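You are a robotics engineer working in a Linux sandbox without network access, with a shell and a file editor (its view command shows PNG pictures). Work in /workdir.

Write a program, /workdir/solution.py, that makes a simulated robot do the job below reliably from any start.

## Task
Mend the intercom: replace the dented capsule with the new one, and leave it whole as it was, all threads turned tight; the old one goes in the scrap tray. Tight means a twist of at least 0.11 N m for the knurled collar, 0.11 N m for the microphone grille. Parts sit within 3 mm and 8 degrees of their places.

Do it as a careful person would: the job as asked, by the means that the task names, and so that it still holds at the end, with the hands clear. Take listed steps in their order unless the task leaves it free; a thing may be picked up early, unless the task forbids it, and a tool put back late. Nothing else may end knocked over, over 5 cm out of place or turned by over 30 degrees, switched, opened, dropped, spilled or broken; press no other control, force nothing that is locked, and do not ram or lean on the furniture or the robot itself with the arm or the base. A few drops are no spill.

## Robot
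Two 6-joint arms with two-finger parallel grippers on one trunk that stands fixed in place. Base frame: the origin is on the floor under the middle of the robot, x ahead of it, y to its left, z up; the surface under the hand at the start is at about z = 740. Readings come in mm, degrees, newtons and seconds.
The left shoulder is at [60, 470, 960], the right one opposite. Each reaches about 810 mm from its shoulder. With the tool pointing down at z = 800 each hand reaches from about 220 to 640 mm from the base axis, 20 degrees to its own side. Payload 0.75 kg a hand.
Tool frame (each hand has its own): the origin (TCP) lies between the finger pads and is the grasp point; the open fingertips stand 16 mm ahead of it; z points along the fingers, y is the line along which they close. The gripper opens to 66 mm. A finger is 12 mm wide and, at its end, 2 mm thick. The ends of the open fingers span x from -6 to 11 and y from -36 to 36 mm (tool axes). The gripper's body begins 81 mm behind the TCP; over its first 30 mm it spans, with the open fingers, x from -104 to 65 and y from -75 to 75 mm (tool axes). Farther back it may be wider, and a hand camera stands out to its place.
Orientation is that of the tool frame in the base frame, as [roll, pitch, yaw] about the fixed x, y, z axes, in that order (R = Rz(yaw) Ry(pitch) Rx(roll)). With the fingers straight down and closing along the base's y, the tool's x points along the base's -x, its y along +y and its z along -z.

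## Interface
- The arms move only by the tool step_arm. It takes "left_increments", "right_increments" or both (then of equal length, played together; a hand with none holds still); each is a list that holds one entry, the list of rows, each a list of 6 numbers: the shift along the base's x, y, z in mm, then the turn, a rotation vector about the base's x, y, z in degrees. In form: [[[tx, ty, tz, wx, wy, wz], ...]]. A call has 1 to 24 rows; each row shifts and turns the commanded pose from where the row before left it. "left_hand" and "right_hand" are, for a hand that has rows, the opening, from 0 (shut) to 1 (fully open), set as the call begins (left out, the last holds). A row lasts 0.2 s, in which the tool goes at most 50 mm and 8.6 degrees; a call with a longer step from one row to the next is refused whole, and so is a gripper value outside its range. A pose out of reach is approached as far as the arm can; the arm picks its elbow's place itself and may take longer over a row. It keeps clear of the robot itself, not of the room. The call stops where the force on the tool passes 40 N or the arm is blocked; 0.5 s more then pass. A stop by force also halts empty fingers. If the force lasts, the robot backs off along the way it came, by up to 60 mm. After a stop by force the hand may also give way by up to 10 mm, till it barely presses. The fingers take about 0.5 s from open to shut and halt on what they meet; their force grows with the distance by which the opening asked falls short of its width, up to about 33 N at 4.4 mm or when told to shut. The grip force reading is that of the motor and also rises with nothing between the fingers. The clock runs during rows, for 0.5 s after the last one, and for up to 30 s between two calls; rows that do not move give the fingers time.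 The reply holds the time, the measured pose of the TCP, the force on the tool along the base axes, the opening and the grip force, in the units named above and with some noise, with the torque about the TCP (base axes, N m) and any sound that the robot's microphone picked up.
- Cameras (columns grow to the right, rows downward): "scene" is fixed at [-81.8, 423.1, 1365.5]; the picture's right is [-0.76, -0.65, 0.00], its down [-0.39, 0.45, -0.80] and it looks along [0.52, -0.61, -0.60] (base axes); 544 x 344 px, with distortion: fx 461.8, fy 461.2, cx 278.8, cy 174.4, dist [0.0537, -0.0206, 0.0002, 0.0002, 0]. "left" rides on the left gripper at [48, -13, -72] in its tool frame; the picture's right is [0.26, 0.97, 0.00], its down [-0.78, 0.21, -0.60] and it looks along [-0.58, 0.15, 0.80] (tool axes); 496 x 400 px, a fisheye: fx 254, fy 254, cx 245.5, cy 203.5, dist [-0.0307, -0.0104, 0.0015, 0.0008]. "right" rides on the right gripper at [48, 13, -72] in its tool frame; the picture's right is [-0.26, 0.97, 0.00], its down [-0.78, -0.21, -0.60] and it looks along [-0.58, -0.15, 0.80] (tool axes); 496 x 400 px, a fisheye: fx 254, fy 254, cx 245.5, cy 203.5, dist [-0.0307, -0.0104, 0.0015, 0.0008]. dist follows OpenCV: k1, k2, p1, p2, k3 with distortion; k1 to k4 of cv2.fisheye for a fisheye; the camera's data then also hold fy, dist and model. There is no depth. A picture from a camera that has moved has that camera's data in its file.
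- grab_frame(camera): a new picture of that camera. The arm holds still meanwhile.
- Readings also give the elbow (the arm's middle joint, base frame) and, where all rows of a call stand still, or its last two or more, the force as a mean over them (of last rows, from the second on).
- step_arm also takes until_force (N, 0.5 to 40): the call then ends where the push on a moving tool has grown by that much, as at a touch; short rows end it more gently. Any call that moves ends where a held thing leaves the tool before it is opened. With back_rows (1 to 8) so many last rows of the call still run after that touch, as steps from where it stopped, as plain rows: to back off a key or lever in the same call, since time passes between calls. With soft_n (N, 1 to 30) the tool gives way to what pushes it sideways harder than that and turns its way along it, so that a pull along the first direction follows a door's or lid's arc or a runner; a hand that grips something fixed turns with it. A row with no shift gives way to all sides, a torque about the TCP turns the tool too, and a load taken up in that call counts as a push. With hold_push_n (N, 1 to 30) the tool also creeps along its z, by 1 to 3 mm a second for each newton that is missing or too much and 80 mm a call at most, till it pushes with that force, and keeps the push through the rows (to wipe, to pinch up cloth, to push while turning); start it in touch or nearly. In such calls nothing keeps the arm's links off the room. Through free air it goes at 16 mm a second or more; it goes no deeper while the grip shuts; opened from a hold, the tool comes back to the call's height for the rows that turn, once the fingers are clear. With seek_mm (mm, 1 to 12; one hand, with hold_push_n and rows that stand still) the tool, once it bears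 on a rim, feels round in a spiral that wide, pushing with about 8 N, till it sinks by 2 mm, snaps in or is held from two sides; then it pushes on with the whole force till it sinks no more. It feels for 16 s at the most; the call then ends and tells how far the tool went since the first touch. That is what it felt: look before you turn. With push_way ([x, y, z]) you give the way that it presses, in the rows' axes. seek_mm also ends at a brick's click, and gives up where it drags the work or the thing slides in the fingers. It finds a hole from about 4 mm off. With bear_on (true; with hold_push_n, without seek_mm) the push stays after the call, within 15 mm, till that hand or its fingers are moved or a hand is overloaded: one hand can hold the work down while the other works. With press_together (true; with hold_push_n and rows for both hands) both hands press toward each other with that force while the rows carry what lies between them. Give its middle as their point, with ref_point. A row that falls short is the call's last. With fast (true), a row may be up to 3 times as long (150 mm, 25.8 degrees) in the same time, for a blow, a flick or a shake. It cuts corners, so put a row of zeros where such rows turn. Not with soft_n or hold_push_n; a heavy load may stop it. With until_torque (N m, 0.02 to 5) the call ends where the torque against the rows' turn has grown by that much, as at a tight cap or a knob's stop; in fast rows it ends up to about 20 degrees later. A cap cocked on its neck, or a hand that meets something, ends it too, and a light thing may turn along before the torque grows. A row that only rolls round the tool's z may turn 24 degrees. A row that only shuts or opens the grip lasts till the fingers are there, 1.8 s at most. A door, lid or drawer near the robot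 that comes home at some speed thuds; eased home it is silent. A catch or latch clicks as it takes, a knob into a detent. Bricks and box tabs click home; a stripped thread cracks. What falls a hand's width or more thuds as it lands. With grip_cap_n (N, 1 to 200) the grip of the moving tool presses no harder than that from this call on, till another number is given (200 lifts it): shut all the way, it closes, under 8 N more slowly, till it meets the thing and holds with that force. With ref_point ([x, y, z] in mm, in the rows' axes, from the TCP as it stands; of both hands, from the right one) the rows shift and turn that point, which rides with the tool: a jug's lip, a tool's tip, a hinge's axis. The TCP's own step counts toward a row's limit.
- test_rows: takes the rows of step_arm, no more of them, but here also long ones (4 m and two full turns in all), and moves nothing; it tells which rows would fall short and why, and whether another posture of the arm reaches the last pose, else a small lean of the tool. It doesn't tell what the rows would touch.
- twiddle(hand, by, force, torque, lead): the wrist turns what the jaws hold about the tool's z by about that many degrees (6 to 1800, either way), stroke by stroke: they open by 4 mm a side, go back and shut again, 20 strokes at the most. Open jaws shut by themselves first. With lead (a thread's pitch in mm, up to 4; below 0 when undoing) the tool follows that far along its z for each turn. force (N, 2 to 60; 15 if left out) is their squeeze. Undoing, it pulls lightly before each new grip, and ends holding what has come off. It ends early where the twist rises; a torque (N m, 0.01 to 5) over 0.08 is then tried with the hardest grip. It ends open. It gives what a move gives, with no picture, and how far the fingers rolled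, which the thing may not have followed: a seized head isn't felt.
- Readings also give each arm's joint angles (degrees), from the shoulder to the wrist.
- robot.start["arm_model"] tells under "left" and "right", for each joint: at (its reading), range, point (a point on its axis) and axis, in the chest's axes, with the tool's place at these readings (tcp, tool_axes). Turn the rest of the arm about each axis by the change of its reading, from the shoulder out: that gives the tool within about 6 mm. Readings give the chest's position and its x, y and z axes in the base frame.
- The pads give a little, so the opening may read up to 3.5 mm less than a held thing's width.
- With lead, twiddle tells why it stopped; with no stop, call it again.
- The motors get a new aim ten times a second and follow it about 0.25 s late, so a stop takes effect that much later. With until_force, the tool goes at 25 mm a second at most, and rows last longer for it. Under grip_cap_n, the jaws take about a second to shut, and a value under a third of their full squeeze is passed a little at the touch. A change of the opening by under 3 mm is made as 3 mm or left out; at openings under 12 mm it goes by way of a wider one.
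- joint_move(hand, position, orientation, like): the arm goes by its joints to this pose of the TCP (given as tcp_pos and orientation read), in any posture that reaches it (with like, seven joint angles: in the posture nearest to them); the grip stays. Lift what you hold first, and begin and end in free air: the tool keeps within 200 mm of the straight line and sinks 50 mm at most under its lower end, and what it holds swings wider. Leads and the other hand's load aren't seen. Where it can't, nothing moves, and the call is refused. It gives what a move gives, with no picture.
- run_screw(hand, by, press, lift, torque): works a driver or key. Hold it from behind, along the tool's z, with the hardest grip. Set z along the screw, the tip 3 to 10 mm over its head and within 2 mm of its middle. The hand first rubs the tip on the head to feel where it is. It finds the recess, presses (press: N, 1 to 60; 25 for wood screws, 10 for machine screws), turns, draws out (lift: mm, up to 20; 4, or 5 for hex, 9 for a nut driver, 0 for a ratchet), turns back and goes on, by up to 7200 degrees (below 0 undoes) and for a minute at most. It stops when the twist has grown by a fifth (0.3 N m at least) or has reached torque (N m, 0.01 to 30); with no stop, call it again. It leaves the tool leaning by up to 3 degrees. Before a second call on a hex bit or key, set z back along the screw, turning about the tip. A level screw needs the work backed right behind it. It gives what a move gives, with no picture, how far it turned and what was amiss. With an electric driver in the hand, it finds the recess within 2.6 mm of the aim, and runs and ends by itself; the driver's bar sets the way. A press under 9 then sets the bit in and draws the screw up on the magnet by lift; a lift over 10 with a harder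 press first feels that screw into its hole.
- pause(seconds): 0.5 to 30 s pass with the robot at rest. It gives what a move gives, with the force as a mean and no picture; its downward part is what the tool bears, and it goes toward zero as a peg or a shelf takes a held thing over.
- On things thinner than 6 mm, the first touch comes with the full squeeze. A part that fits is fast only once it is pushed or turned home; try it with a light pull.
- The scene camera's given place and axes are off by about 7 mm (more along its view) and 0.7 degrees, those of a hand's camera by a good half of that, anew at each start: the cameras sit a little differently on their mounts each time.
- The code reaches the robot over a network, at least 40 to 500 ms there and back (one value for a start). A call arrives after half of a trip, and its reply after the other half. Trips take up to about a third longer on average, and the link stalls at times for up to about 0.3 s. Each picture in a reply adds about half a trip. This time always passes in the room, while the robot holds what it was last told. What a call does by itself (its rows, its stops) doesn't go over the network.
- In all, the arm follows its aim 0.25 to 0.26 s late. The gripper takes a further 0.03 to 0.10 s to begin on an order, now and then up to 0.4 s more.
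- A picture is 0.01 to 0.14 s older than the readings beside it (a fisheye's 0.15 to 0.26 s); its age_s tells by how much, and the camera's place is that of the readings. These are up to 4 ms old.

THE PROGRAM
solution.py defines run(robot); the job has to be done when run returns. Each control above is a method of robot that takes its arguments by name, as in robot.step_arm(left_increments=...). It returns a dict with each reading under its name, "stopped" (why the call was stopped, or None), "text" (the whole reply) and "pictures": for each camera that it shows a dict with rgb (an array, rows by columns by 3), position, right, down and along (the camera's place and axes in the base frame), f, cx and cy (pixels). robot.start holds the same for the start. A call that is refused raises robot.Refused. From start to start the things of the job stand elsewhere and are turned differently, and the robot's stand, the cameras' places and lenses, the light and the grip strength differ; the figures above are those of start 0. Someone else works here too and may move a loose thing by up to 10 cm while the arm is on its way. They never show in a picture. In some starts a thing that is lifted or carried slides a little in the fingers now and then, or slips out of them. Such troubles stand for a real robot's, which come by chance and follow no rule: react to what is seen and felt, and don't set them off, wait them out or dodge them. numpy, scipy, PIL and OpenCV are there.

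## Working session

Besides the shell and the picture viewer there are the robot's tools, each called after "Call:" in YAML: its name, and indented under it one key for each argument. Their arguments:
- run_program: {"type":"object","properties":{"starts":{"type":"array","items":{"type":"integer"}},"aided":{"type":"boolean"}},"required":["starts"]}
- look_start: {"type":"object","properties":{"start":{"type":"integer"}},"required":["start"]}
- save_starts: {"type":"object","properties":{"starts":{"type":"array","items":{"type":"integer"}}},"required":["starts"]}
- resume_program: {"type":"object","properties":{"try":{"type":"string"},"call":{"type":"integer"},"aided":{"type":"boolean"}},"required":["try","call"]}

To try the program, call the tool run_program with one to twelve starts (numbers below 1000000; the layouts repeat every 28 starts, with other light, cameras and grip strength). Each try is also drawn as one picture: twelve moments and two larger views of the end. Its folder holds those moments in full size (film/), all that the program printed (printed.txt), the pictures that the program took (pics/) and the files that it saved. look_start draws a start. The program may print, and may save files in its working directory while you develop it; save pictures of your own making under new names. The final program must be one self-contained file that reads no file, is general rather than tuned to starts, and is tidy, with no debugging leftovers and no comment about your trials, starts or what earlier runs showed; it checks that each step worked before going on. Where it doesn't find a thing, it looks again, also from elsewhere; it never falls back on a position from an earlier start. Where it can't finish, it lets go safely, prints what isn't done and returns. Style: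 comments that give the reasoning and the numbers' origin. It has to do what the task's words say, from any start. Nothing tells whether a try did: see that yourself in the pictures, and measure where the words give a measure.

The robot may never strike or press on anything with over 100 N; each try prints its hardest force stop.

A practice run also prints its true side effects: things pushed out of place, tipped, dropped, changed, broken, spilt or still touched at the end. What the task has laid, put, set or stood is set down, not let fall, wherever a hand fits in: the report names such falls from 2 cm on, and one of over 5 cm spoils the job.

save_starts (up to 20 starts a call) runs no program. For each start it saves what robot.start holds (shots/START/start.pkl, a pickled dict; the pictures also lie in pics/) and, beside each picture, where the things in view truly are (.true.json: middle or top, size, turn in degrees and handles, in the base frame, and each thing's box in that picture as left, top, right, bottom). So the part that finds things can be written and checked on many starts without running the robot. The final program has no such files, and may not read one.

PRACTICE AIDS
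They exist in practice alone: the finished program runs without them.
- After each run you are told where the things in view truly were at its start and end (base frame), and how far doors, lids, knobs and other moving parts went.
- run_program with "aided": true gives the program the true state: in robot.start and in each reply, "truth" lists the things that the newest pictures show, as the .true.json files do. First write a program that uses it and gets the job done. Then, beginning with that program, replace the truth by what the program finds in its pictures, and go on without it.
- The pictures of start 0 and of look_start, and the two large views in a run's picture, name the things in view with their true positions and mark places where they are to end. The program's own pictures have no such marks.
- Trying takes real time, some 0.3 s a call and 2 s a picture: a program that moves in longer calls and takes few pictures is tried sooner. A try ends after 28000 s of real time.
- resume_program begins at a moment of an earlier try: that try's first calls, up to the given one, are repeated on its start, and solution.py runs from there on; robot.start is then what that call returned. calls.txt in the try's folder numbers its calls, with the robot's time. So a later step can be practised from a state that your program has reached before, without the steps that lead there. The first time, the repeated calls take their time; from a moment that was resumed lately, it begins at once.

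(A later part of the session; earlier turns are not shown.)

```bash
cd /workdir && cat dev/p15_mount.py dev/p20_shape.py dev/p25_parts.py
```

```text
# ---------------------------------------------------------------- the hand cameras

# The right camera's nominal place and axes in the tool frame; the left one is its mirror image.
MOUNT_AT = np.array([48.3, 12.9, -72.])
MOUNT_AXES = np.array([[-0.2559, -0.7758, -0.5768], [0.9667, -0.2052, -0.1528], [0.0002, -0.5967, 0.8025]])
# Three straight edges of each finger (back, end, pad) as the hand's own camera sees them, measured
# in its pictures: two points each, in tool axes, y counted outward from the pad. The finger on the
# camera's side comes first.
FINGER_EDGES = np.array([
    [[[8.16, 2.04, 15.11], [15.07, 17.0, -19.51]],
     [[6.75, -0.04, 15.93], [1.69, -0.14, 15.64]],
     [[-2.47, 0.06, 13.91], [-22.38, 5.5, -40.67]]],
    [[[8.14, 2.3, 14.75], [15.21, 16.83, -19.69]],
     [[6.77, -0.01, 15.9], [1.71, -0.12, 15.67]],
     [[-2.51, 0.12, 13.83], [-22.6, 5.9, -40.62]]]])


class Mount:
    """Where a hand's camera truly sits on its gripper; its own fingers serve as the gauge."""

    def __init__(self, hand):
        self.side = 1 if hand == 'right' else -1
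        self.nominal = np.diag([1, self.side, 1]) @ Rotation.from_matrix(MOUNT_AXES).as_matrix() @ np.diag([self.side, 1, 1])
        self.R, self.t, self.grey = self.nominal, MOUNT_AT * [1, self.side, 1], 0.

    def fingers(self, width):
        """The ends of the six finger edges at this opening."""
        ends = FINGER_EDGES.copy()
        ends[..., 1] = (ends[..., 1] + width / 2) * np.array([1, -1])[:, None, None] * self.side
        return ends

    def finger_lines(self, view, width):
        points, tangents = [], []
        for finger, ends in zip((self.side, -self.side), self.fingers(width)):
            for (a, b), count in zip(ends, (25, 6, 40)):
                points.append(a + (b - a) * np.linspace(0, 1, count)[:, None])
                tangents.append(np.tile(finger * unit(b - a), (count, 1)))
        points = np.concatenate(points)
        pixels = view.project(points)
        normals = unit(view.project(points + 0.1 * np.concatenate(tangents)) - pixels)[:, ::-1] * [1, -1]
        inward = np.tile(np.repeat([-1, 1, 1], (25, 6, 40)), 2)
        return points, pixels, normals * inward[:, None]

    def calibrate(self, shots):
        """Fits the mount to (picture, opening) pairs; gives the share of the edges that was met."""
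        start = MOUNT_AT * [1, self.side, 1]
        views = [(View(picture, self.nominal, start), width) for picture, width in shots]
        view, width = views[0]
        tints = view.tint[~view.hidden]     # the brighter half of the picture is nearly all mat
        self.grey = np.median(tints[tints[:, 2] > np.median(tints[:, 2])], 0)
        points, _, normals = (a[::2] for a in self.finger_lines(view, width))
        grid = np.stack(np.meshgrid(np.arange(-12., 13), np.arange(-12., 13), np.arange(-12., 13, 2)), -1).reshape(-1, 3)
        pixels, light = view.project(points - grid[:, None]), np.log(view.smooth.mean(2) + 10)
        darker = view.sample(pixels - 2.5 * normals, light) - view.sample(pixels + 2.5 * normals, light)
        error = np.r_[grid[np.clip(darker, -0.5, 0.5).mean(1).argmax()], 0, 0, 0]
        prior = 1 / np.r_[4, 4, 4, 0.3, 0.3, 0.3] ** 2      # the mounts' stated scatter, mm and degrees
        for reach in (5, 3, 2, 2):
            rows, gaps, weights = [], [], []
            for view, width in views:
                view.R, view.t = turn(error[3:]) @ self.nominal, start + error[:3]
                points, pixels, normals = self.finger_lines(view, width)
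                gap, contrast = view.edges(pixels, normals, reach, -1)
                moves = list(np.eye(3)) + [np.cross(a, points - view.t) * np.pi / 180 for a in np.eye(3)]
                rows.append(np.stack([((view.project(points - 0.05 * m) - pixels) * normals).sum(1) / 0.05
                                      for m in moves], 1))
                gaps.append(gap)
                weights.append((contrast > 0.25) & view.shows(pixels))
            A, gap, weight = np.concatenate(rows), np.concatenate(gaps), np.concatenate(weights)
            change = np.zeros(6)
            for scale in np.geomspace(0.5 * reach, 0.15 * reach, 5):
                w = 0.5 * weight / (1 + ((gap - A @ change) / scale) ** 2)
                change = np.linalg.solve(A.T @ (A * w[:, None]) + np.diag(prior), A.T @ (w * gap) - prior * error)
            error = error + change
        self.R, self.t = turn(error[3:]) @ self.nominal, start + error[:3]
        return float(np.mean(weight & (np.abs(gap - A @ change) < 0.6)))

    def view(self, picture, width):
        """The picture in tool axes, with the fingers blanked out."""
        view = View(picture, self.R, self.t, self.grey)
        mask = np.zeros(view.hidden.shape, np.uint8)
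        for finger, (back, end, pad) in zip((self.side, -self.side), self.fingers(width)):
            y = finger * width / 2
            corners = np.array([[10, y, 16], end[1], pad[0], pad[1] + 0.55 * (pad[1] - pad[0]),
                                [20, y + finger * 60, -70], [36, y + finger * 30, -45], back[1], back[0]])
            rim = np.concatenate([np.linspace(a, b, 8) for a, b in zip(corners, np.roll(corners, -1, 0))])
            cv2.fillPoly(mask, [np.round(view.project(rim)).astype(np.int32)], 1)
        view.hidden = view.hidden | (cv2.dilate(mask, np.ones((5, 5), np.uint8)) > 0)
        return view


# ---------------------------------------------------------------- round things

class Shape:
    """A turned body. The profile (radius, height in mm) runs from the foot outward and up.

    marks are further circles that show as a line: creases and changes of colour. paint gives,
    for each colour, some circles on the surface that have it; the first colour is the most telling.
    """

    def __init__(self, profile, marks=(), plain=(), **paint):
        self.profile, self.paint = np.array(profile, float), paint
        self.marks = np.array(marks, float).reshape(-1, 2)
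        self.plain = set(plain)     # corners (2 i) and faces (2 i + 1) whose outline does not show
        self.radius, self.height = self.profile.max(0)
        self.foot = self.profile[:, 1].min()
        # The section, drawn at 4 px a mm and pared a little, tells what lies inside the body.
        section = np.zeros((int(4 * (self.height - self.foot)) + 5, int(4 * self.radius) + 5), np.uint8)
        cv2.fillPoly(section, [np.round(4 * (self.profile - [0, self.foot]) + [0, 2]).astype(np.int32)], 1)
        self.section = cv2.erode(section, np.ones((3, 3), np.uint8)) > 0

    def holds(self, points):
        h, w = self.section.shape
        u = np.round(4 * np.hypot(points[..., 0], points[..., 1])).astype(int)
        v = np.round(4 * (points[..., 2] - self.foot) + 2).astype(int)
        return self.section[np.clip(v, 0, h - 1), np.minimum(u, w - 1)]

    def outline(self, eye, spacing):
        """Points and tangents of the lines seen from the eye (own axes), spacing px apart."""
        off, bearing = np.hypot(eye[0], eye[1]) + 1e-9, np.arctan2(eye[1], eye[0])
        run = np.diff(self.profile, axis=0)
        out = unit(run[:, ::-1] * [1, -1])
        found = []

        def step(r, z):
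            return spacing * max(np.hypot(off, eye[2] - z), r) / 254

        def circle(r, z):
            a = np.linspace(0, 2 * np.pi, max(int(2 * np.pi * r / step(r, z)), 12), endpoint=False)
            c, s = np.cos(a + bearing), np.sin(a + bearing)
            return np.cos(a), np.c_[r * c, r * s, np.full(len(a), z)], np.c_[-s, c, 0 * a]

        for i, (r, z) in enumerate(self.profile[:-1]):
            before = i - 1 if i or np.allclose(self.profile[0], self.profile[-1]) else None
            convex = before is not None and run[before, 0] * run[i, 1] - run[before, 1] * run[i, 0] > 0
            if r > 0 and convex and 2 * i not in self.plain:
                cos, points, tangents = circle(r, z)
                faces = [n[0] * (off * cos - r) + n[1] * (eye[2] - z) > 0 for n in (out[before], out[i])]
                rim = faces[0] != faces[1]
                found.append((points[rim], tangents[rim]))
            cos = (r - out[i, 1] * (eye[2] - z) / out[i, 0]) / off if out[i, 0] > 0.05 else 2
            if abs(cos) < 1 and 2 * i + 1 not in self.plain:
                count = int(norm(run[i]) * 0.6 / step(r, z)) + 1
                rz = self.profile[i] + run[i] * (np.arange(count)[:, None] + 0.5) / count
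                for a in (bearing + np.arccos(cos), bearing - np.arccos(cos)):
                    lift = np.array([[np.cos(a), np.sin(a), 0], [0, 0, 1]])
                    found.append((rz @ lift, np.tile(unit(run[i]) @ lift, (count, 1))))
        found += [circle(r, z)[1:] for r, z in self.marks] + [(np.zeros((0, 3)),) * 2]
        return np.concatenate([f[0] for f in found]), np.concatenate([f[1] for f in found])


class Body:
    """Shapes stacked on one axis, as (shape, height), with the place of the foot and the axis."""

    def __init__(self, stack, foot, axis=UP):
        self.stack = [(stack, 0.)] if isinstance(stack, Shape) else list(stack)
        self.foot, self.axis = np.array(foot, float), unit(axis)
        self.profile = np.concatenate([shape.profile + [0, z] for shape, z in self.stack])
        self.radius, self.height = self.profile.max(0)
        self.middle = self.at(self.height / 2)

    def at(self, height):
        return self.foot + self.axis * height

    def moved(self, R, t):
        return Body(self.stack, R @ self.foot + t, R @ self.axis)

    def axes(self):
        return np.array(across(self.axis) + (self.axis,))

    def lowest(self):
        """The height of its lowest point."""
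        return self.foot[2] + (self.profile @ [-norm(self.axis[:2]), self.axis[2]]).min()

    def hides(self, points, eye):
        """Which of the points have this body between them and the eye."""
        axes = self.axes()
        points, eye = (points - self.foot) @ axes.T, (eye - self.foot) @ axes.T
        reach = np.r_[np.arange(0.8, 12, 0.8), np.arange(12, 150, 2.5)]
        way = points[:, None] + unit(eye - points)[:, None] * reach[None, :, None]
        return np.any([shape.holds(way - UP * z).any(1) for shape, z in self.stack], 0)

    def visible(self, view, points, others):
        seen = view.shows(view.project(points))
        for body in (self,) + tuple(others):
            seen[seen] = ~body.hides(points[seen], view.t)
        return seen

    def coat(self, view, others=()):
        """Its visible patches of paint, as (colour, points)."""
        a = np.linspace(0, 2 * np.pi, 16, endpoint=False)
        circle, patches = np.c_[np.cos(a), np.sin(a)] @ self.axes()[:2], []
        for shape, base in self.stack:
            for colour, circles in shape.paint.items():
                points = np.concatenate([self.at(base + z) + r * circle for r, z in circles])
                patches.append((colour, points[self.visible(view, points, others)]))
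        return [(colour, points) for colour, points in patches if len(points) > 2]

    def outline(self, view, others=(), spacing=2.5):
        """The visible lines: points, their pixels, and their normals in the picture."""
        axes = self.axes()
        eye = axes @ (view.t - self.foot)
        found = [shape.outline(eye - UP * z, spacing) for shape, z in self.stack]
        points = np.concatenate([f[0] + UP * z for f, (_, z) in zip(found, self.stack)]) @ axes + self.foot
        tangents = np.concatenate([f[1] for f in found]) @ axes
        seen = self.visible(view, points, others)
        points, pixels = points[seen], view.project(points[seen])
        return points, pixels, unit(view.project(points + 0.1 * tangents[seen]) - pixels)[:, ::-1] * [1, -1]


def painted(view, coat, move=lambda points: points):
    """How well the picture has the colours of a coat, from 0 to 1."""
    shares = [view.sample(view.project(move(points)), view.likeness(colour)).mean(-1) for colour, points in coat]
    return np.mean(shares, 0) if shares else 0.


def fit(view, body, shift=10., tilt=3., others=(), reaches=(5, 3, 2, 1.5)):
    """Moves the body till its outline lies on the edges in the picture.

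    shift (mm) and tilt (degrees, about each axis) tell how far it may be from where it is given;
    each is one number or three. The answer carries `support`, the share of its outline that met an
    edge, and `match`, the geometric mean of that and of how well the colours agree.
    """
    prior = 1 / np.r_[shift * np.ones(3), tilt * np.ones(3)] ** 2
    total, now, support = np.zeros(6), Body(body.stack, body.foot, body.axis), 0.
    for reach in reaches:
        points, pixels, normals = now.outline(view, others)
        if len(points) < 15:
            support = 0.
            break
        gap, contrast = view.edges(pixels, normals, reach)
        moves = list(np.eye(3)) + [np.cross(a, points - now.middle) * np.pi / 180 for a in np.eye(3)]
        A = np.stack([((view.project(points + 0.05 * m) - pixels) * normals).sum(1) / 0.05 for m in moves], 1)
        weight, change = np.clip((contrast - 0.025) / 0.15, 0, 1), np.zeros(6)
        for scale in np.geomspace(0.6 * reach, 0.25 * reach, 6):
            # Neighbouring points share their errors, so each counts as good to about 1 px only.
            w = weight / (1 + ((gap - A @ change) / scale) ** 2) ** 2
            change = np.linalg.solve(A.T @ (A * w[:, None]) + np.diag(prior), A.T @ (w * gap) - prior * total)
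        total += change
        axis = turn(change[3:]) @ now.axis
        now = Body(body.stack, now.middle + change[:3] - axis * body.height / 2, axis)
        support = float(np.mean((np.abs(gap - A @ change) < 0.7) & (weight > 0.1)))
    now.support, now.match = support, float(np.sqrt(support * painted(view, now.coat(view, others))))
    return now


def slide(view, body, spans, others=(), keep=3):
    """Tries the body at all sums of some shifts, each given as (step, steps to either side).

    Gives the best few that lie apart, as (score, body).
    """
    points, _, normals = body.outline(view, others, 4)
    if len(points) < 8:
        return [(0., body)]
    points, normals = (a[::len(points) // 120 + 1] for a in (points, normals))
    counts = np.stack(np.meshgrid(*[np.arange(-n, n + 1) for _, n in spans]), -1).reshape(-1, 1, len(spans))
    shifts = counts @ np.array([step for step, _ in spans], float)
    pixels = view.project(points + shifts)
    score = view.response(pixels, normals).mean(1) + 0.5 * painted(view, body.coat(view, others), shifts.__add__)
    best = []
    for _ in range(keep):
        i = score.argmax()
        best.append((score[i], Body(body.stack, body.foot + shifts[i, 0], body.axis)))
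        score[np.linalg.norm(pixels[:, ::8] - pixels[i, ::8], axis=2).mean(1) < 3] = -1
    return best


def search(view, body, radius, depth=0., shift=10., tilt=3., others=()):
    """Like fit, for a body that may be radius mm away across the line of sight, and depth mm along it."""
    sight = body.middle - view.t
    pace = 1.3 * norm(sight) / view.f[0]
    spans = [(pace * a, int(np.ceil(radius / pace))) for a in across(unit(sight))]
    spans.append((0.03 * sight, int(np.ceil(depth / (0.03 * norm(sight))))))
    tries = [fit(view, b, shift, tilt, others, (3, 2, 1.5)) for _, b in slide(view, body, spans, others)]
    return max(tries, key=lambda b: b.support + b.match)


def resting(stack, table):
    """The ways in which a body can rest on the table: upright, on its head, and on its side."""
    def laid(axis):
        return Body(stack, UP * (table - Body(stack, 0 * UP, axis).lowest()), axis)

    side = min((turn([0, t, 0]) @ UP for t in range(80, 110)), key=lambda axis: laid(axis).middle[2])
    return [laid(axis) for axis in [UP, -UP] + [turn(UP * yaw) @ side for yaw in range(0, 360, 20)]]


def find(view, stack, table, allowed, others=()):
    """Looks for a body anywhere on the table, starting from the patches of its colours; best fit first."""
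    poses, tries, seeds = resting(stack, table), [], []
    size = view.f[0] * poses[0].radius / (view.t[2] - table)        # px, roughly
    for colour in list(poses[0].stack[0][0].paint)[:2]:
        patch = cv2.GaussianBlur(view.likeness(colour), (0, 0), 0.3 * size)
        rows, columns = np.nonzero((patch == ndimage.maximum_filter(patch, int(2 * size))) & (patch > 0.08))
        pixels = np.c_[columns, rows][np.argsort(-patch[rows, columns])]
        pixels = pixels[view.rays(pixels)[:, 2] < -0.5]
        seeds += [pixel for pixel in pixels if allowed(view.on_plane(pixel, poses[0].middle))][:4]
    for pixel in seeds:
        for pose in poses:
            body = pose.moved(np.eye(3), view.on_plane(pixel, pose.middle) - pose.middle)
            pace = 2 * norm(body.middle - view.t) / view.f[0]
            steps = int(0.6 * max(body.radius, body.height) / pace) + 1
            tries += slide(view, body, [(pace * a, steps) for a in np.eye(3)[:2]], others, 1)
    tries = [search(view, body, 3, 8, 10, (2, 2, 10), others) for _, body in sorted(tries, key=lambda t: -t[0])[:6]]
    return sorted((b for b in tries if abs(b.lowest() - table - 4) < 18), key=lambda b: -b.match)


# ---------------------------------------------------------------- the parts

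class Part(Shape):
    """A shape that gets handled.

    seat: the height of its foot over the stand's foot. grip: where the pads take it, over its own foot.
    x: where its axis lies across the pads, in tool axes; what gets turned must lie on the tool's axis.
    force: the squeeze in N. The foam filter and the rubber ring go out of round in a harder grip.
    """

    def __init__(self, name, *shape, seat, grip, x, force=200., **paint):
        super().__init__(*shape, **paint)
        self.name, self.seat, self.grip, self.x, self.force = name, seat, grip, x, force
        self.opening = min(2 * self.radius + 17, 66.)


# Profiles measured in hand-camera pictures from many sides (radius, height in mm).
STAND = Shape([(0, 0), (55.7, 0.6), (56, 9.1), (24.7, 15.7), (18.8, 21.7), (24.6, 54.3), (24.6, 62), (0, 62)],
              [(23.9, 19.6), (56, 9.1)], range(7, 13), blue=[(52, 10), (42, 12.2), (32, 14.3)])
BOSS = Shape([(0, 0), (20.5, 0), (21.1, 4.6), (19, 6), (0, 6)], (), (2, 5, 6))
SOCKET = Shape([(0, 0), (14, 0), (13.7, 7.1), (8.2, 7.1), (8.2, 1), (0, 1)], [(8.2, 7.15)], (2, 6))
BARE = [(STAND, 0), (BOSS, 62), (SOCKET, 68)]
OLD = Part('dented capsule',
           [(0, 0), (7.7, 0), (7.7, 7), (13.1, 7), (13, 8.1), (10.2, 8.6), (9.8, 30.2), (0, 30.2)], [(9.2, 30.3)],
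           seat=69, grip=21.5, x=4, brown=[(10.1, 17), (10, 25), (6, 30.2)], black=[(7.7, 3), (4, 0)])
NEW = Part('new capsule',
           [(0, 0), (7.9, 0), (7.9, 7), (13.1, 7), (12.8, 8), (10.2, 8.6), (10.2, 28.9), (7.5, 31), (0, 31)],
           [(7.2, 31), (10.3, 19.4), (10.2, 23.9)], seat=69, grip=17, x=3,
           yellow=[(4, 31)], black=[(7.9, 3), (4, 0)], blue=[(10.2, 21.6)], brass=[(11.7, 8.3), (11, 7)])
RING = Part('shock ring', [(10.4, 0), (13.5, 0), (13.4, 5.5), (10.4, 5.7), (10.4, 0)],
            seat=78, grip=6.5, x=4, force=3., orange=[(13.5, 2.7), (12, 5.6), (12, 0)])
COLLAR = Part('knurled collar', [(14, 0), (17.9, 0), (17.8, 18.3), (10.4, 19.4), (10.4, 16), (14, 16), (14, 0)], (), (0, 10),
              seat=68, grip=9, x=0, brass=[(17.9, 6), (17.9, 13), (15.5, 18.7), (12.5, 19.1), (16, 0)])
FILTER = Part('pop filter', [(0, 0), (17.2, 0), (16.9, 16.2), (14, 21.1), (0, 21.6)],
              seat=88, grip=11, x=3, force=1., yellow=[(17.1, 8), (11, 21.3), (5, 21.5), (10, 0)])
GRILLE = Part('grille', [(0, 0), (25.1, 0), (25.1, 47.3), (22.5, 54.5), (0, 57)], [(22.3, 54.7), (25.1, 0)], (2, 7),
              seat=62, grip=27, x=0, steel=[(25.1, 10), (25.1, 25), (25.1, 40), (18, 55), (9, 56)])
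```

```bash
cd /workdir && cat dev/p30_arm.py
```

```text
# ---------------------------------------------------------------- the arms

JOINTS = [0, 1, 3, 4, 5, 6]     # the third of the seven readings is no joint
ROLL = 160.                     # the last joint's range, less a margin of 15 degrees
OPEN = 66.                      # mm between the open pads
# N m for each degree that a joint trails its aim, found by pressing on the table.
STIFF = np.array([0.75, 4.6, 4.0, 0.18, 0.65, 0.18])


class Trouble(Exception):
    """A step did not work; the text tells what is amiss."""


class Lost(Trouble):
    """A thing is not where it should be."""

    def __init__(self, shape):
        super().__init__(f'the {getattr(shape, "name", "microphone")} is not where it was')
        self.shape = shape


class Arm:
    """One arm. Poses are (position, axes) as read, with the axes corrected by `lean`.

    Each joint trails its aim by a sag, plus or minus a slack that depends on the way it last
    went. Both are measured here and added to the aim, so that short moves run straight.
    """

    def __init__(self, robot, hand):
        self.robot, self.hand, self.model = robot, hand, robot.start['arm_model'][hand]
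        self.mount, self.tilt = Mount(hand), np.zeros(3)
        self.shoulder = np.array(self.model['point'][1]) + robot.start['chest position']
        self.slack = np.array([0.1, 0.6, 0.35, 0.1, 0.2, 0.15])     # degrees, till measure_slack has run
        self.sag, self.way = np.zeros(6), np.zeros(6)
        self.aim, self.heard = None, ''
        self.read(robot.start)

    def read(self, reply):
        self.reply = reply
        self.heard += ' '.join(line for line in reply.get('text', '').splitlines() if line.startswith('heard'))
        value = {key[len(self.hand) + 1:]: reply[key] for key in reply if key.startswith(self.hand + '_')}
        self.p = np.array(value['tcp_pos'], float)
        self.R_read = Rotation.from_euler('xyz', value['orientation'], degrees=True).as_matrix()
        self.q = self.joints_for(self.p, self.R_read, np.array(value['joint angles'], float)[JOINTS])
        self.width = float(value['gripper_width'])
        self.force = np.array(value.get('mean force', value['ft_force']), float)
        self.torque = np.array(value['torque'], float)

    def bearing(self, p):
        return heading(p - self.shoulder)

    def lean(self, p):
        """How the tool truly leans from its reading. That stems from the joints, so it swings with the arm."""
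        return turn(turn(UP * self.bearing(p)) @ self.tilt)

    @property
    def R(self):
        return self.lean(self.p) @ self.R_read

    def chain(self, q):
        """The tool's position and axes at these joint angles, and the joints' points and axes."""
        R, t = np.eye(3), np.array(self.robot.start['chest position'], float)
        points, axes = [], []
        for j, reading in zip(JOINTS, q):
            point, axis = np.array(self.model['point'][j]), unit(self.model['axis'][j])
            points.append(R @ point + t)
            axes.append(R @ axis)
            step = turn(axis * (reading - self.model['at'][j]))
            R, t = R @ step, t + R @ (point - step @ point)
        tool = Rotation.from_matrix(np.transpose(self.model['tool_axes'])).as_matrix()
        return R @ self.model['tcp'] + t, R @ tool, np.array(points), np.array(axes)

    def joints_for(self, p, R, q):
        """The joint angles nearest to q that give this pose as read (Newton's method)."""
        for _ in range(25):
            at, axes_now, points, axes = self.chain(q)
            miss = np.r_[p - at, turn_of(R @ axes_now.T)]
            if np.abs(miss).max() < 1e-3:
                break
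            jacobian = np.c_[np.radians(np.cross(axes, at - points)), axes].T
            step = np.linalg.solve(jacobian.T @ jacobian + 1e-4 * np.eye(6), jacobian.T @ miss)
            q = q + step * min(1, 25 / np.abs(step).max())
        return q

    def sync(self):
        """A joint move sets the commanded pose outright, so that it is known from then on."""
        p, R = self.chain(self.q + self.sag)[:2]
        orientation = Rotation.from_matrix(R).as_euler('xyz', degrees=True)
        self.read(self.robot.joint_move(hand=self.hand, position=p.tolist(), orientation=orientation.tolist(),
                                        like=np.insert(self.q, 2, 0).tolist()))
        self.aim = p, R

    def send(self, aims, **options):
        """Leads the commanded pose through these poses, a row for each; tells if it was stopped."""
        rows, (p, R) = [], self.aim
        for next_p, next_R in aims:
            row = np.r_[next_p - p, turn_of(next_R @ R.T)]
            limit = 23 if norm(row[:3]) < 0.5 and norm(np.cross(row[3:], R[:, 2])) < 0.05 else 8.4
            parts = int(max(norm(row[:3]) / 48, norm(row[3:]) / limit)) + 1
            rows += [row / parts] * parts
            p, R = next_p, next_R
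        for first in range(0, len(rows), 24):
            some = rows[first:first + 24]
            self.read(self.robot.step_arm(**{self.hand + '_increments': [np.array(some).tolist()]}, **options))
            for row in some:
                self.aim = self.aim[0] + row[:3], turn(row[3:]) @ self.aim[1]
            if 'now the measured one' in self.reply['text']:
                self.aim = self.p.copy(), self.R_read
            if 'out of reach' in self.reply['text']:
                self.sync()
                return True
            if self.reply['stopped']:
                return True
        return False

    def path(self, p, R, pace, spin=8., ease=True):
        """Joint angles along the straight way to a pose, at most pace mm and spin degrees a row.

        The last joint turns on its own, the way round that keeps it in its range.
        """
        goal = self.lean(p).T @ R
        shift, tip = p - self.p, turn_of(swing(self.R_read[:, 2], goal[:, 2]))

        def along(shares):
            path = [self.q]
            for s in shares:
                path.append(self.joints_for(self.p + s * shift, turn(s * tip) @ self.R_read, path[-1]))

        end = along([0.25, 0.5, 0.75, 1])[-1, 5] + turn_of(self.R_read.T @ turn(-tip) @ goal)[2]
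        end = np.clip(wrap(end), -ROLL - 8, ROLL + 8)
        count = max(norm(shift) / pace, (norm(tip) + abs(end - self.q[5])) / spin, 0.1)
        count = int(np.ceil(count * (1.3 if ease else 1)))
        shares = np.arange(1, count + 1) / count
        if ease:
            # Slowing down at the end lets the joints catch up, so that the miss shows the sag.
            shares = shares + 0.9 * shares ** 2 * (1 - shares)
        path = along(shares)
        path[1:, 5] = self.q[5] + shares * (end - self.q[5])
        return path

    def follow(self, path, learn=1., relax=True, **options):
        """Runs the joints along a path; a row of its own first takes up the slack.

        learn is the share of the miss that is put down to sag. relax ends with the aim in the
        middle of the slack, since a joint that is left at its edge creeps on.
        """
        aims, turned = [], path[0]
        for q in path[1:]:
            back = (np.abs(q - turned) > 0.03) & (np.sign(q - turned) != self.way)
            self.way = np.where(back, np.sign(q - turned), self.way)
            if back.any() and not aims:
                aims.append(turned + self.sag + self.slack * self.way)
            turned = np.where(np.sign(q - turned) == self.way, q, turned)
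            aims.append(turned + self.sag + self.slack * self.way)
        way = self.way
        if relax:
            aims += [aims[-1], turned + self.sag]
            self.way = np.zeros(6)
        stopped = self.send([self.chain(q)[:2] for q in aims], **options)
        if not stopped:
            miss = learn * np.abs(way) * (turned - self.q)
            # After a long way the sag is new; after a short one, only the lead for that direction was off.
            change = np.maximum(miss * way / 2, -self.slack) * (np.abs(path[-1] - path[0]).max() < 4)
            self.sag, self.slack = self.sag + miss - change * way, self.slack + change
        return stopped

    def go(self, p, R=None, pace=35., spin=7.5, **options):
        if self.follow(self.path(np.asarray(p, float), self.R if R is None else R, pace, spin), **options):
            raise Trouble('the arm was stopped on its way')

    def settle(self, p, R, within=0.5, tip=0 * UP):
        """Goes to a pose in free air, so that a point (tool axes) is right within so many mm, or twice that in z.

        Each joint that moves stops about 0.15 degrees off, by chance. So the last of the miss is
        trimmed away with one joint for each direction, and only with those that are still off.
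        """
        for _ in range(3):
            if norm(p - self.p) < 2 and norm(turn_of(R @ self.R.T) * [1, 1, 0.3]) < 0.7:
                break
            self.go(p, R, pace=6, learn=0.6)
        trim = [0, 1, 4]        # waist, shoulder, wrist
        for attempt in range(14):
            at = self.p + self.R @ tip
            _, _, points, axes = self.chain(self.q)
            moves = np.radians(np.cross(axes, at - points))[trim]
            step = np.linalg.solve(moves.T, p + R @ tip - at)
            off = np.abs(step) * np.linalg.norm(moves, axis=1) > within * (0.8 + 0.04 * attempt) * np.array([1, 2, 1])
            if not off.any():
                break
            step[off] = np.linalg.lstsq((moves[off] * [1, 1, 1 if off[1] else 0]).T, p + R @ tip - at, rcond=None)[0]
            self.follow([self.q, self.q + np.eye(6)[trim].T @ np.clip(step * off, -1, 1)], learn=0.5)

    def measure_slack(self):
        """Swings all joints by 2.5 degrees to and fro, well beyond their slack."""
        start, misses = self.q, []
        signs = np.array([1, -1, -1, 1, 1, 1])
        for way in (signs, -signs) * 3:
            goal = start + 1.25 * way
            self.follow(np.linspace(self.q, goal, 7), learn=0.)
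            misses.append(goal - self.q)
        to, fro = np.mean(misses[0::2], 0), np.mean(misses[1::2], 0)
        self.slack = np.clip(self.slack + signs * (to - fro) / 2, 0.02, 2)
        self.sag = self.sag + (to + fro) / 2

    def feel(self, goal, R, step=1.5):
        """Goes toward the goal step by step till it meets something, and tells if it did.

        Friction makes the robot's own force stop fire in free air, so a touch is told instead by
        the tool falling behind by 2.2 mm, or the force rising by 3.5 N over what it was on the way.
        """
        way, q, lags, forces = unit(goal - self.p), self.q, [], []
        for p in np.linspace(self.p, goal, int(norm(goal - self.p) / step) + 2)[1:]:
            q, before = self.joints_for(p, self.lean(p).T @ R, q), q
            stopped = self.follow(np.linspace(before, q, 3), learn=0., relax=False)
            lags.append((p - self.p) @ way)
            forces.append(-self.force @ way)
            if stopped or lags[-1] > 2.2 + np.clip(np.median(lags[:-2] or [0.5]), -1, 1.5) or (
                    len(forces) > 3 and forces[-1] > np.median(forces[1:-1]) + 3.5):
                return True
        return False

    def push(self, force, q=None):
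        """Pushes with this force (N, base axes) and no other, from these joint angles; tells if stopped.

        A lower aim alone would push aside as well, since the joints differ in stiffness.
        """
        q = self.q if q is None else q
        at, _, points, axes = self.chain(q)
        lead = np.cross(axes, at - points) @ force / 1000 / STIFF
        self.way = np.zeros(6)
        return self.send([self.chain(q + self.sag + lead + self.slack * np.clip(lead / 0.1, -1, 1))[:2]] * 3)

    def relax(self):
        self.push(np.zeros(3))

    def roll(self, degrees):
        """Turns the last joint alone, which keeps the tool's place and any push."""
        p, R = self.aim
        return self.send([(p, R @ turn(UP * a)) for a in np.linspace(0, degrees, int(abs(degrees) / 20) + 2)[1:]])

    def rock(self, vector, pivot):
        """Turns the aim by a rotation vector about a point."""
        (p, R), count = self.aim, int(norm(vector) / 2) + 1
        steps = [turn(vector * (i + 1) / count) for i in range(count)]
        return self.send([(pivot + step @ (p - pivot), step @ R) for step in steps])

    def grip(self, width, force=200.):
        """Opens to this width, or shuts (0) with at most this force."""
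        self.send([self.aim], **{self.hand + '_hand': min(width / OPEN, 1.)}, grip_cap_n=force)

    def look(self):
        """A picture from the hand. It is up to 0.26 s old, but each call ends with half a second of rest."""
        picture = self.robot.grab_frame(camera=self.hand)['pictures'][self.hand]
        given, view = View(picture), self.mount.view(picture, self.width)
        R = given.R @ self.mount.nominal.T
        view.read = R, given.t - R @ (MOUNT_AT * [1, self.mount.side, 1])
        return self.placed(view)

    def placed(self, view):
        """Puts the camera where the reading that came with its picture, and the lean, have it."""
        view.tool = R, p = self.lean(view.read[1]) @ view.read[0], view.read[1]
        view.R, view.t = R @ self.mount.R, R @ self.mount.t + p
        return view
```

```bash
cd /workdir && cat dev/p40_scene.py dev/p50_hand.py
```

```text
# ---------------------------------------------------------------- the table

CELL = 5.       # mm; the grid covers all of the table that the right hand can reach
GRID = np.stack(np.meshgrid(np.arange(50, 750, CELL), np.arange(-800, 400, CELL), [0.], indexing='ij'), -1)[:, :, 0]
SLOPE = np.radians(54)      # the leaflet leans back at this angle


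def from_above(view, image, z):
    """A picture laid on the grid at height z, and the cells that it shows from steeper than 30 degrees."""
    points = GRID + UP * z
    pixels = view.project(points)
    shown = view.shows(pixels) & (unit(view.t - points)[..., 2] > 0.5)
    return view.sample(pixels, image.astype(np.float32)) * shown, shown


def find_slab(views, colour, size, z):
    """A flat oblong of one colour: the share of it that was seen, its middle and its turn."""
    maps = [from_above(view, view.likeness(colour), z) for view in views]
    votes = sum(np.minimum(4 * like, 2) - shown for like, shown in maps) / np.maximum(sum(m[1] for m in maps), 1)
    offsets = np.stack(np.meshgrid(*[CELL * np.arange(-22, 23)] * 2, [0.], indexing='ij'), -1)[:, :, 0]
    best = (-1, None, 0)
    for yaw in range(0, 180, 6):
        out = (np.abs(offsets @ turn(UP * yaw))[..., :2] - np.array(size) / 2).max(2)
        inside, around = np.clip(0.5 - out / CELL, 0, 1), (out > 5) * (out < 20) * 1.
        # The colour must end at the oblong's edges, which rules out larger things.
        score = (cv2.filter2D(votes, -1, inside) - cv2.filter2D(np.maximum(votes, 0), -1, around)) / inside.sum()
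        best = max(best, (score.max(), GRID.reshape(-1, 3)[score.argmax()] + UP * z, yaw), key=lambda b: b[0])
    return best


def find_mic(view, stack, table):
    """Tries the whole microphone at each large blue patch. The leaflet's drawings of it fit far worse."""
    labels, count = ndimage.label(cv2.GaussianBlur(view.likeness('blue'), (0, 0), 1.5) > 0.4)
    found = []
    for label in range(1, count + 1):
        pixels = np.argwhere(labels == label)[:, ::-1]
        if len(pixels) > 600 and view.rays(pixels)[:, 2].max() < -0.4:
            points = view.on_plane(pixels, UP * (table + 12))
            middle = flat(points.min(0) + points.max(0)) / 2
            found.append(search(view, Body(stack, middle + UP * table), 25, 20, tilt=2))
    return found


def button_bearing(view, foot):
    """Where the red button lies on the stand, as a bearing from the axis; None if it is hidden."""
    a = np.radians(np.arange(0, 360, 1.5))
    points = foot + np.stack([np.c_[r * np.cos(a), r * np.sin(a), 0 * a + 13] for r in np.arange(32, 50, 2.)])
    pixels = view.project(points)
    u, v, _ = np.moveaxis(view.sample(pixels, view.tint), 2, 0)
    red = ((u > 0.45) & (v > -0.3 * u) & view.shows(pixels)).mean(0)
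    if red.sum() < 3:
        return None
    return heading([red @ np.cos(a), red @ np.sin(a)])


class Table:
    """What the survey pictures show: the free mat and the leaflet, the only tall thing near the work."""

    def __init__(self, views, mic):
        self.z = mic[2]
        free, shown = np.any([from_above(view, view.mat(), self.z) for view in views], 0)
        self.free = ndimage.binary_closing(free)
        self.room = CELL * ndimage.distance_transform_edt(self.free)
        self.mat = ndimage.binary_closing(self.free, iterations=14)     # also under the things on it
        # The leaflet's foot is the longest straight edge of the mat beyond the microphone.
        near = (np.linalg.norm(flat(GRID - mic), axis=2) < 400) & ndimage.binary_erosion(shown, iterations=3)
        soft = ndimage.gaussian_filter(self.free * 1., 1)
        cells, slopes = GRID[near] - flat(mic), -np.stack([*np.gradient(soft), 0 * soft], -1)[near]
        best = -1
        for yaw in range(-80, 81):
            normal = turn(UP * yaw)[:, 0]
            weight = np.maximum(slopes @ normal, 0) * (unit(slopes) @ normal > 0.9)
            votes = ndimage.gaussian_filter1d(np.histogram(cells @ normal, np.arange(60, 300, 2), weights=weight)[0], 1.5)
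            if votes.max() > best:
                best, self.back, self.foot = votes.max(), normal, mic + (61 + 2 * votes.argmax()) * normal
        # Its ends may be hidden, so it counts as standing wherever no mat was seen behind that line.
        self.steps, self.side = np.arange(-500, 500, CELL), np.cross(UP, self.back)
        beside = self.at(self.free, self.foot + 25 * self.back + self.steps[:, None] * self.side)
        self.beside = CELL * ndimage.distance_transform_edt(beside)

    def at(self, grid, points):
        index = np.clip(np.round((points - GRID[0, 0])[..., :2] / CELL).astype(int), 0, np.array(grid.shape) - 1)
        return grid[index[..., 0], index[..., 1]]

    def off_leaflet(self, points):
        """How far these points are from the leaflet; below 0 inside it."""
        way = points - self.foot
        face = way[..., 2] * np.cos(SLOPE) - way @ self.back * np.sin(SLOPE)
        beside = np.interp(way @ self.side, self.steps, self.beside)
        return np.where(beside > 20, np.maximum(face, beside - 20), face)


# ---------------------------------------------------------------- handling things

PAD = 11.       # the pads take a part this far ahead of the TCP, 5 mm from their tips
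TOOL = 200.     # from the wrist to the TCP
REACH = 585.    # from the shoulder to the wrist; at 606 mm the elbow is straight and has no control
MATCH = 0.46    # a fit on the right thing scores over 0.55, one on something else under 0.4
LEANS = (-62., 38.)     # beyond these, the gripper's body meets the table before the fingers do
BODY = np.array([(x, y, z) for x in np.linspace(-104, 65, 8) for y in np.linspace(-75, 75, 7) for z in (-81, -111)]
                + [(x, y, z) for x in (-45, 0, 45) for y in (-45, 0, 45) for z in (-140, -170, -200)]
                + [(x, y, -66) for x in (35, 60) for y in (0, 26)])       # the gripper, the wrist and the camera


def pose(yaw, lean=0.):
    """Tool axes with the fingers closing level. With lean > 0, the hand lies toward yaw with its camera on top."""
    return turn(UP * yaw) @ turn([0, lean, 0]) @ DOWN


class Hand:
    """The right hand among the things on the table; it takes them, carries them and sets them down."""

    def __init__(self, robot):
        self.arm = Arm(robot, 'right')
        self.on = [OLD, RING, COLLAR, FILTER, GRILLE]       # the parts on the stand
        self.loose = {}                                     # the others, each as it was last seen
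        self.held = None                                    # the body in the fingers, in tool axes
        self.foot = self.table = self.tray = None           # the stand's foot, and what the survey finds

    def mic(self):
        return Body(BARE + [(part, part.seat) for part in self.on], self.foot)

    def bodies(self, but=None):
        return [body for part, body in self.loose.items() if part is not but]

    # ------------------------------------------------------------ planning

    def crowding(self, p, R, opening, target=None):
        """A cost for the hand coming near the table, the leaflet or a thing, or the arm being stretched."""
        fingers = np.array([(x, side * min(opening / 2 + out, 75), z) for side in (-1, 1) for x, out, z in
                            ((10, 3, 16), (-3, 3, 14), (15, 17, -20), (-10, 17, -20), (-22, 28, -40), (30, 30, -45))])
        columns = [(b.middle, norm([b.radius, b.height / 2 * norm(b.axis[:2])]), 2 * b.middle[2] - b.lowest())
                   for b in self.bodies(target)]
        if target is not STAND:
            columns += [(self.foot, 25, self.foot[2] + self.mic().height), (self.foot, 56, self.foot[2] + 16)]
        cost = max(max(norm(p + UP * up - TOOL * R[:, 2] - self.arm.shoulder) for up in (0, 50)) - REACH, 0) ** 2 * 5
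        # The wanted gaps cover the error of a place seen from afar (about 10 mm) and of the tool's lean.
        for points, wanted in ((fingers @ R.T + p, 10), (BODY @ R.T + p, 25)):
            gaps = [self.table.off_leaflet(points)]
            gaps += [np.maximum(np.linalg.norm(flat(points - at), axis=1) - r, points[:, 2] - top) for at, r, top in columns]
            cost += sum(max(wanted - gap.min(), 0) ** 2 for gap in gaps)
        return cost + max(self.table.z + 14 - points[:, 2].min(), 0) ** 2

    def choose(self, options, opening, target=None):
        """The best of some (cost, TCP, axes, ...) that the joints allow, with the crowding added to its cost."""
        ranked = sorted(((option[0] + self.crowding(*option[1:3], opening, target),) + option[1:] for option in options),
                        key=lambda option: option[0])
        for option in ranked[:40]:
            q = self.arm.path(option[1], option[2], 500, 45, ease=False)[-1]
            # The wrist keeps 25 degrees from being straight, where its joints would spin.
            if 25 < q[4] < 118 and abs(q[3]) < 110 and abs(q[5]) < ROLL + 7:
                return option
        raise Trouble('no pose of the arm reaches the place')

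    def yaws(self, p):
        """All yaws, each with a small cost for leaving the one in which the lean was measured."""
        return [(abs(off) / 15, self.arm.bearing(p) + off) for off in range(-150, 151, 15)]

    def spots(self, room):
        """Free places on the mat within easy reach, nearest to the microphone first."""
        points = GRID[::3, ::3][self.table.room[::3, ::3] > room] + UP * self.table.z
        away = lambda p: np.linalg.norm(flat(points - p), axis=1)
        good = ((np.abs(away(self.arm.shoulder) - 430) < 100) & (away(0 * UP) > 270) & (away(self.foot) > 75 + room)
                & (away(self.tray[0]) > 80 + room) & (self.table.off_leaflet(points) > 30 + room))
        for body in self.bodies():
            good &= away(body.middle) > 45 + room
        return points[good][np.argsort(away(self.foot)[good])]

    # ------------------------------------------------------------ moving and looking

    def travel(self, p, R):
        """Goes up, across and down, so that fingers and load pass 15 mm over the tallest thing."""
        arm = self.arm
        if norm(flat(p - arm.p)) > 25 or angle(R[:, 2], arm.R[:, 2]) > 10:
            hang = max(25., norm(self.held.foot) if self.held else 0, norm(self.held.at(self.held.height)) if self.held else 0)
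            z = self.foot[2] + self.mic().height + 15 + hang
            if arm.p[2] < z - 3:
                arm.go(flat(arm.p) + UP * z)
            arm.go(flat(p) + UP * max(z, p[2]), R)
        elif angle(R[:, 0], arm.R[:, 0]) > 10:
            arm.go(flat(arm.p) + UP * max(arm.p[2], p[2]), R)
        arm.go(p, R, pace=20)

    def look_down(self, p, height):
        """A picture of a place from above, or from as near as the arm and the leaflet allow."""
        R = pose(self.arm.bearing(p))
        p = flat(p) - 15 * R[:, 0] + UP * (self.foot[2] + height)
        for _ in range(60):
            if norm(p + UP * TOOL - self.arm.shoulder) < REACH - 10 and (
                    self.table is None or self.table.off_leaflet(np.r_[BODY, [16 * UP]] @ R.T + p).min() > 30):
                break
            p = p + 5 * R[:, 0]
        self.travel(p + flat(unit(flat(p)) * max(260 - norm(flat(p)), 0)), R)
        return self.arm.look()

    def see(self, view, body, radius, tilt=0.5):
        """The body as this picture shows it, within radius mm of where it should be."""
        others = [self.held.moved(*view.tool)] if self.held else []
        seen = fit(view, search(view, body, radius, min(radius, 15), tilt=tilt, others=others), tilt=tilt, others=others)
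        if seen.match < MATCH:
            raise Lost(body.stack[0][0])
        return seen

    def see_mic(self, view, radius):
        """Updates the stand's place. The work is at its top, so any error of lean is left to its foot."""
        seen = self.see(view, self.mic(), radius, 2.)
        self.foot = seen.at(seen.height - 10) - UP * (seen.height - 10)
        return self.mic()

    def locate(self, part, near):
        """Looks for a loose part round a place, and then farther out."""
        stack = self.loose[part].stack if part in self.loose else part

        def allowed(p):
            return (self.table.at(self.table.mat, p) and self.table.off_leaflet(p) > -15 and norm(flat(p - self.foot)) > 35
                    and all(norm(flat(p - body.middle)) > body.radius + 8 for body in self.bodies(part)))

        self.arm.grip(OPEN)
        for offset in ((0, 0), (100, 0), (-100, 0), (0, -150), (0, 150), (-120, -150), (-120, 150), (0, -300), (0, 300)):
            view = self.look_down(near + turn(UP * self.arm.bearing(near))[:, :2] @ offset, 165)
            found = find(view, stack, self.table.z, allowed, [self.mic()])
            if found and found[0].match > MATCH + 0.04:
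                self.loose[part] = found[0]
                return
        raise Trouble(f'the {part.name} is nowhere to be seen')

    # ------------------------------------------------------------ taking and letting go

    def close_in(self, body, grip, x, R, see, backs=(50, 12, 0)):
        """Brings the open fingers round a body, looking at it from these distances on the way."""
        for back in backs + (0, 0):
            goal = body.at(grip) - R @ [x, 0, PAD + back]
            if back > 30:
                self.travel(goal, R)
            elif back or back in backs or norm((goal - self.arm.p) * [1, 1, 0.6]) > 0.8:
                self.arm.settle(goal, R, within=1.2 if back else 0.6)
            else:
                break
            backs = backs[1:]
            body = see(self.arm.look(), body, 15 if back > 30 else 3)
        return body

    def shut(self, part, body):
        """Shuts the fingers on a body, softly first so as not to knock it over."""
        arm = self.arm
        held = body.moved(arm.R.T, -arm.R.T @ arm.p)
        arm.grip(0, min(part.force, 6))
        arm.grip(0, part.force)
        # The pads bring it to the middle between them.
        self.held = Body(held.stack, held.foot * [1, 0, 1], held.axis * [1, 0, 1])
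        self.check_grip()

    def check_grip(self):
        """Every part is over 19 mm thick, and the opening reads 3.5 mm low at most."""
        if self.arm.width < 14:
            part, where = self.held.stack[0][0], self.held.moved(self.arm.R, self.arm.p)
            self.held, self.loose[part] = None, Body(where.stack, flat(where.foot) + UP * self.table.z)
            raise Lost(part)

    def check_held(self, view):
        """Measures where the part sits in the fingers, in which it may have slid or swung."""
        self.check_grip()
        R, p = view.tool
        guess = self.held.moved(R, p)
        seen = fit(view, search(view, guess, 2, shift=2, tilt=0.3), 2, 0.3)
        # A free fit of the lean is only good to 2 degrees, so it must be clearly better to count.
        swung = [search(view, Body(guess.stack, p + E @ (guess.foot - p), E @ guess.axis), 6, 6, 5, 5)
                 for E in (turn(R[:, 1] * a) for a in (-15, 0, 15))]
        swung = max(swung, key=lambda b: b.support)
        if swung.support > seen.support + 0.12:
            seen = swung
        if seen.match > MATCH - 0.1:
            held = seen.moved(R.T, -R.T @ p)
            axis = held.axis if seen is swung else self.held.axis
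            self.held = Body(held.stack, held.foot * [1, 0, 1], axis * [1, 0, 1])

    def held_lean(self):
        """By how much the held part leans when the tool is upright, counted as in pose."""
        return float(np.degrees(np.arctan2(-self.held.axis[0], -self.held.axis[2])))

    def let_go(self, back=45.):
        arm, where = self.arm, self.held.moved(self.arm.R, self.arm.p)
        arm.relax()
        arm.grip(self.held.stack[0][0].opening)
        self.held = None
        if back:
            arm.go(arm.p - back * arm.R[:, 2], pace=8)
        return where

    def pick(self, part, carrier=None):
        """Takes a loose part from the table, or from the carrier that it sits on.

        One that does not stand upright is taken with the hand leaning toward its top, as far as
        there is room, so that it can be set down more upright.
        """
        owner = carrier or part
        body = self.loose[owner]
        base = dict(body.stack)[part]
        tipped = angle(body.axis, UP)
        if tipped < 30:
            turns = [(cost + 20 * -lean, yaw, lean) for cost, yaw in self.yaws(body.foot) for lean in (0, -15, -30, -45)]
        elif tipped > 150:
            turns = [(cost, yaw, LEANS[1]) for cost, yaw in self.yaws(body.foot)]
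        else:
            yaw = heading(body.axis)
            turns = [(0, yaw, LEANS[1])] + [(60 + 2 * abs(lean), yaw + flip, lean) for flip in (0, 180) for lean in range(-30, 31, 10)]
        _, _, R = self.choose([(cost, body.at(base + part.grip) - pose(*turn_) @ [part.x, 0, PAD], pose(*turn_))
                               for cost, *turn_ in turns], part.opening, owner)
        self.arm.grip(part.opening)
        tilt = 0.5 if tipped < 30 and R[2, 2] < -0.99 else 3.
        body = self.close_in(body, base + part.grip, part.x, R, lambda view, body, radius: self.see(view, body, radius, tilt))
        if carrier:
            self.loose[carrier], body = Body(carrier, body.foot), Body(part, body.at(base), body.axis)
        else:
            del self.loose[part]
        self.shut(part, body)
        self.arm.go(self.arm.p + 30 * UP, pace=3 if carrier else 8)
        self.check_held(self.arm.look())

    def set_down(self):
        """Sets the held part on a free place: upright, or else on its side where it can be righted."""
        part, lean = self.held.stack[0][0], self.held_lean()
        side = angle(resting(self.held.stack, 0)[-1].axis, UP)
        tipped = next((t for t in (0, side, -side, 180, -180) if LEANS[0] - 8 < t - lean < LEANS[1] + 8), lean)
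        easy = abs(tipped) < 1 and abs(lean) < 20
        options = []
        for rank, spot in enumerate(self.spots(40 if easy else 70)[:120:4]):
            # A leaning hand lies across the arm's line: there the wrist is far from straight.
            yaws = self.yaws(spot)[::2] if easy else [(0, self.arm.bearing(spot) + off) for off in (-90, 90)]
            for cost, yaw in yaws:
                R = pose(yaw, tipped - lean)
                hanging = self.held.moved(R, 0 * UP)
                p = spot - flat(hanging.middle) - UP * hanging.lowest()
                if tipped:
                    next_R = pose(heading(hanging.axis), LEANS[1])
                    cost += 5 * self.crowding(p + hanging.at(part.grip) - next_R @ [part.x, 0, PAD], next_R, part.opening)
                options.append((cost + 2 * rank, p, R))
        _, p, R = self.choose(options, part.opening)
        self.lower_at(p, R, 8 if easy else 16)
        self.loose[part] = self.let_go()

    def lower_at(self, p, R, doubt):
        """Lowers the held part till it touches, within doubt mm of the TCP's being at p."""
        self.travel(p + UP * (doubt + 15), R)
        before = self.held.moved(R, p).lowest()
        self.check_held(self.arm.look())
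        p = p + UP * (before - self.held.moved(R, p).lowest())
        self.arm.settle(p + UP * doubt, R, within=1.2)
        self.arm.feel(p - UP * (doubt if self.held.stack[0][0].force > 5 else 3), R)

    def fetch(self, part):
        """Ends with the part in the fingers, upright and in line with the tool."""
        for _ in range(5):
            self.pick(part)
            if abs(self.held_lean()) < 4:
                return
            self.set_down()
        raise Trouble(f'the {part.name} could not be taken upright')
```

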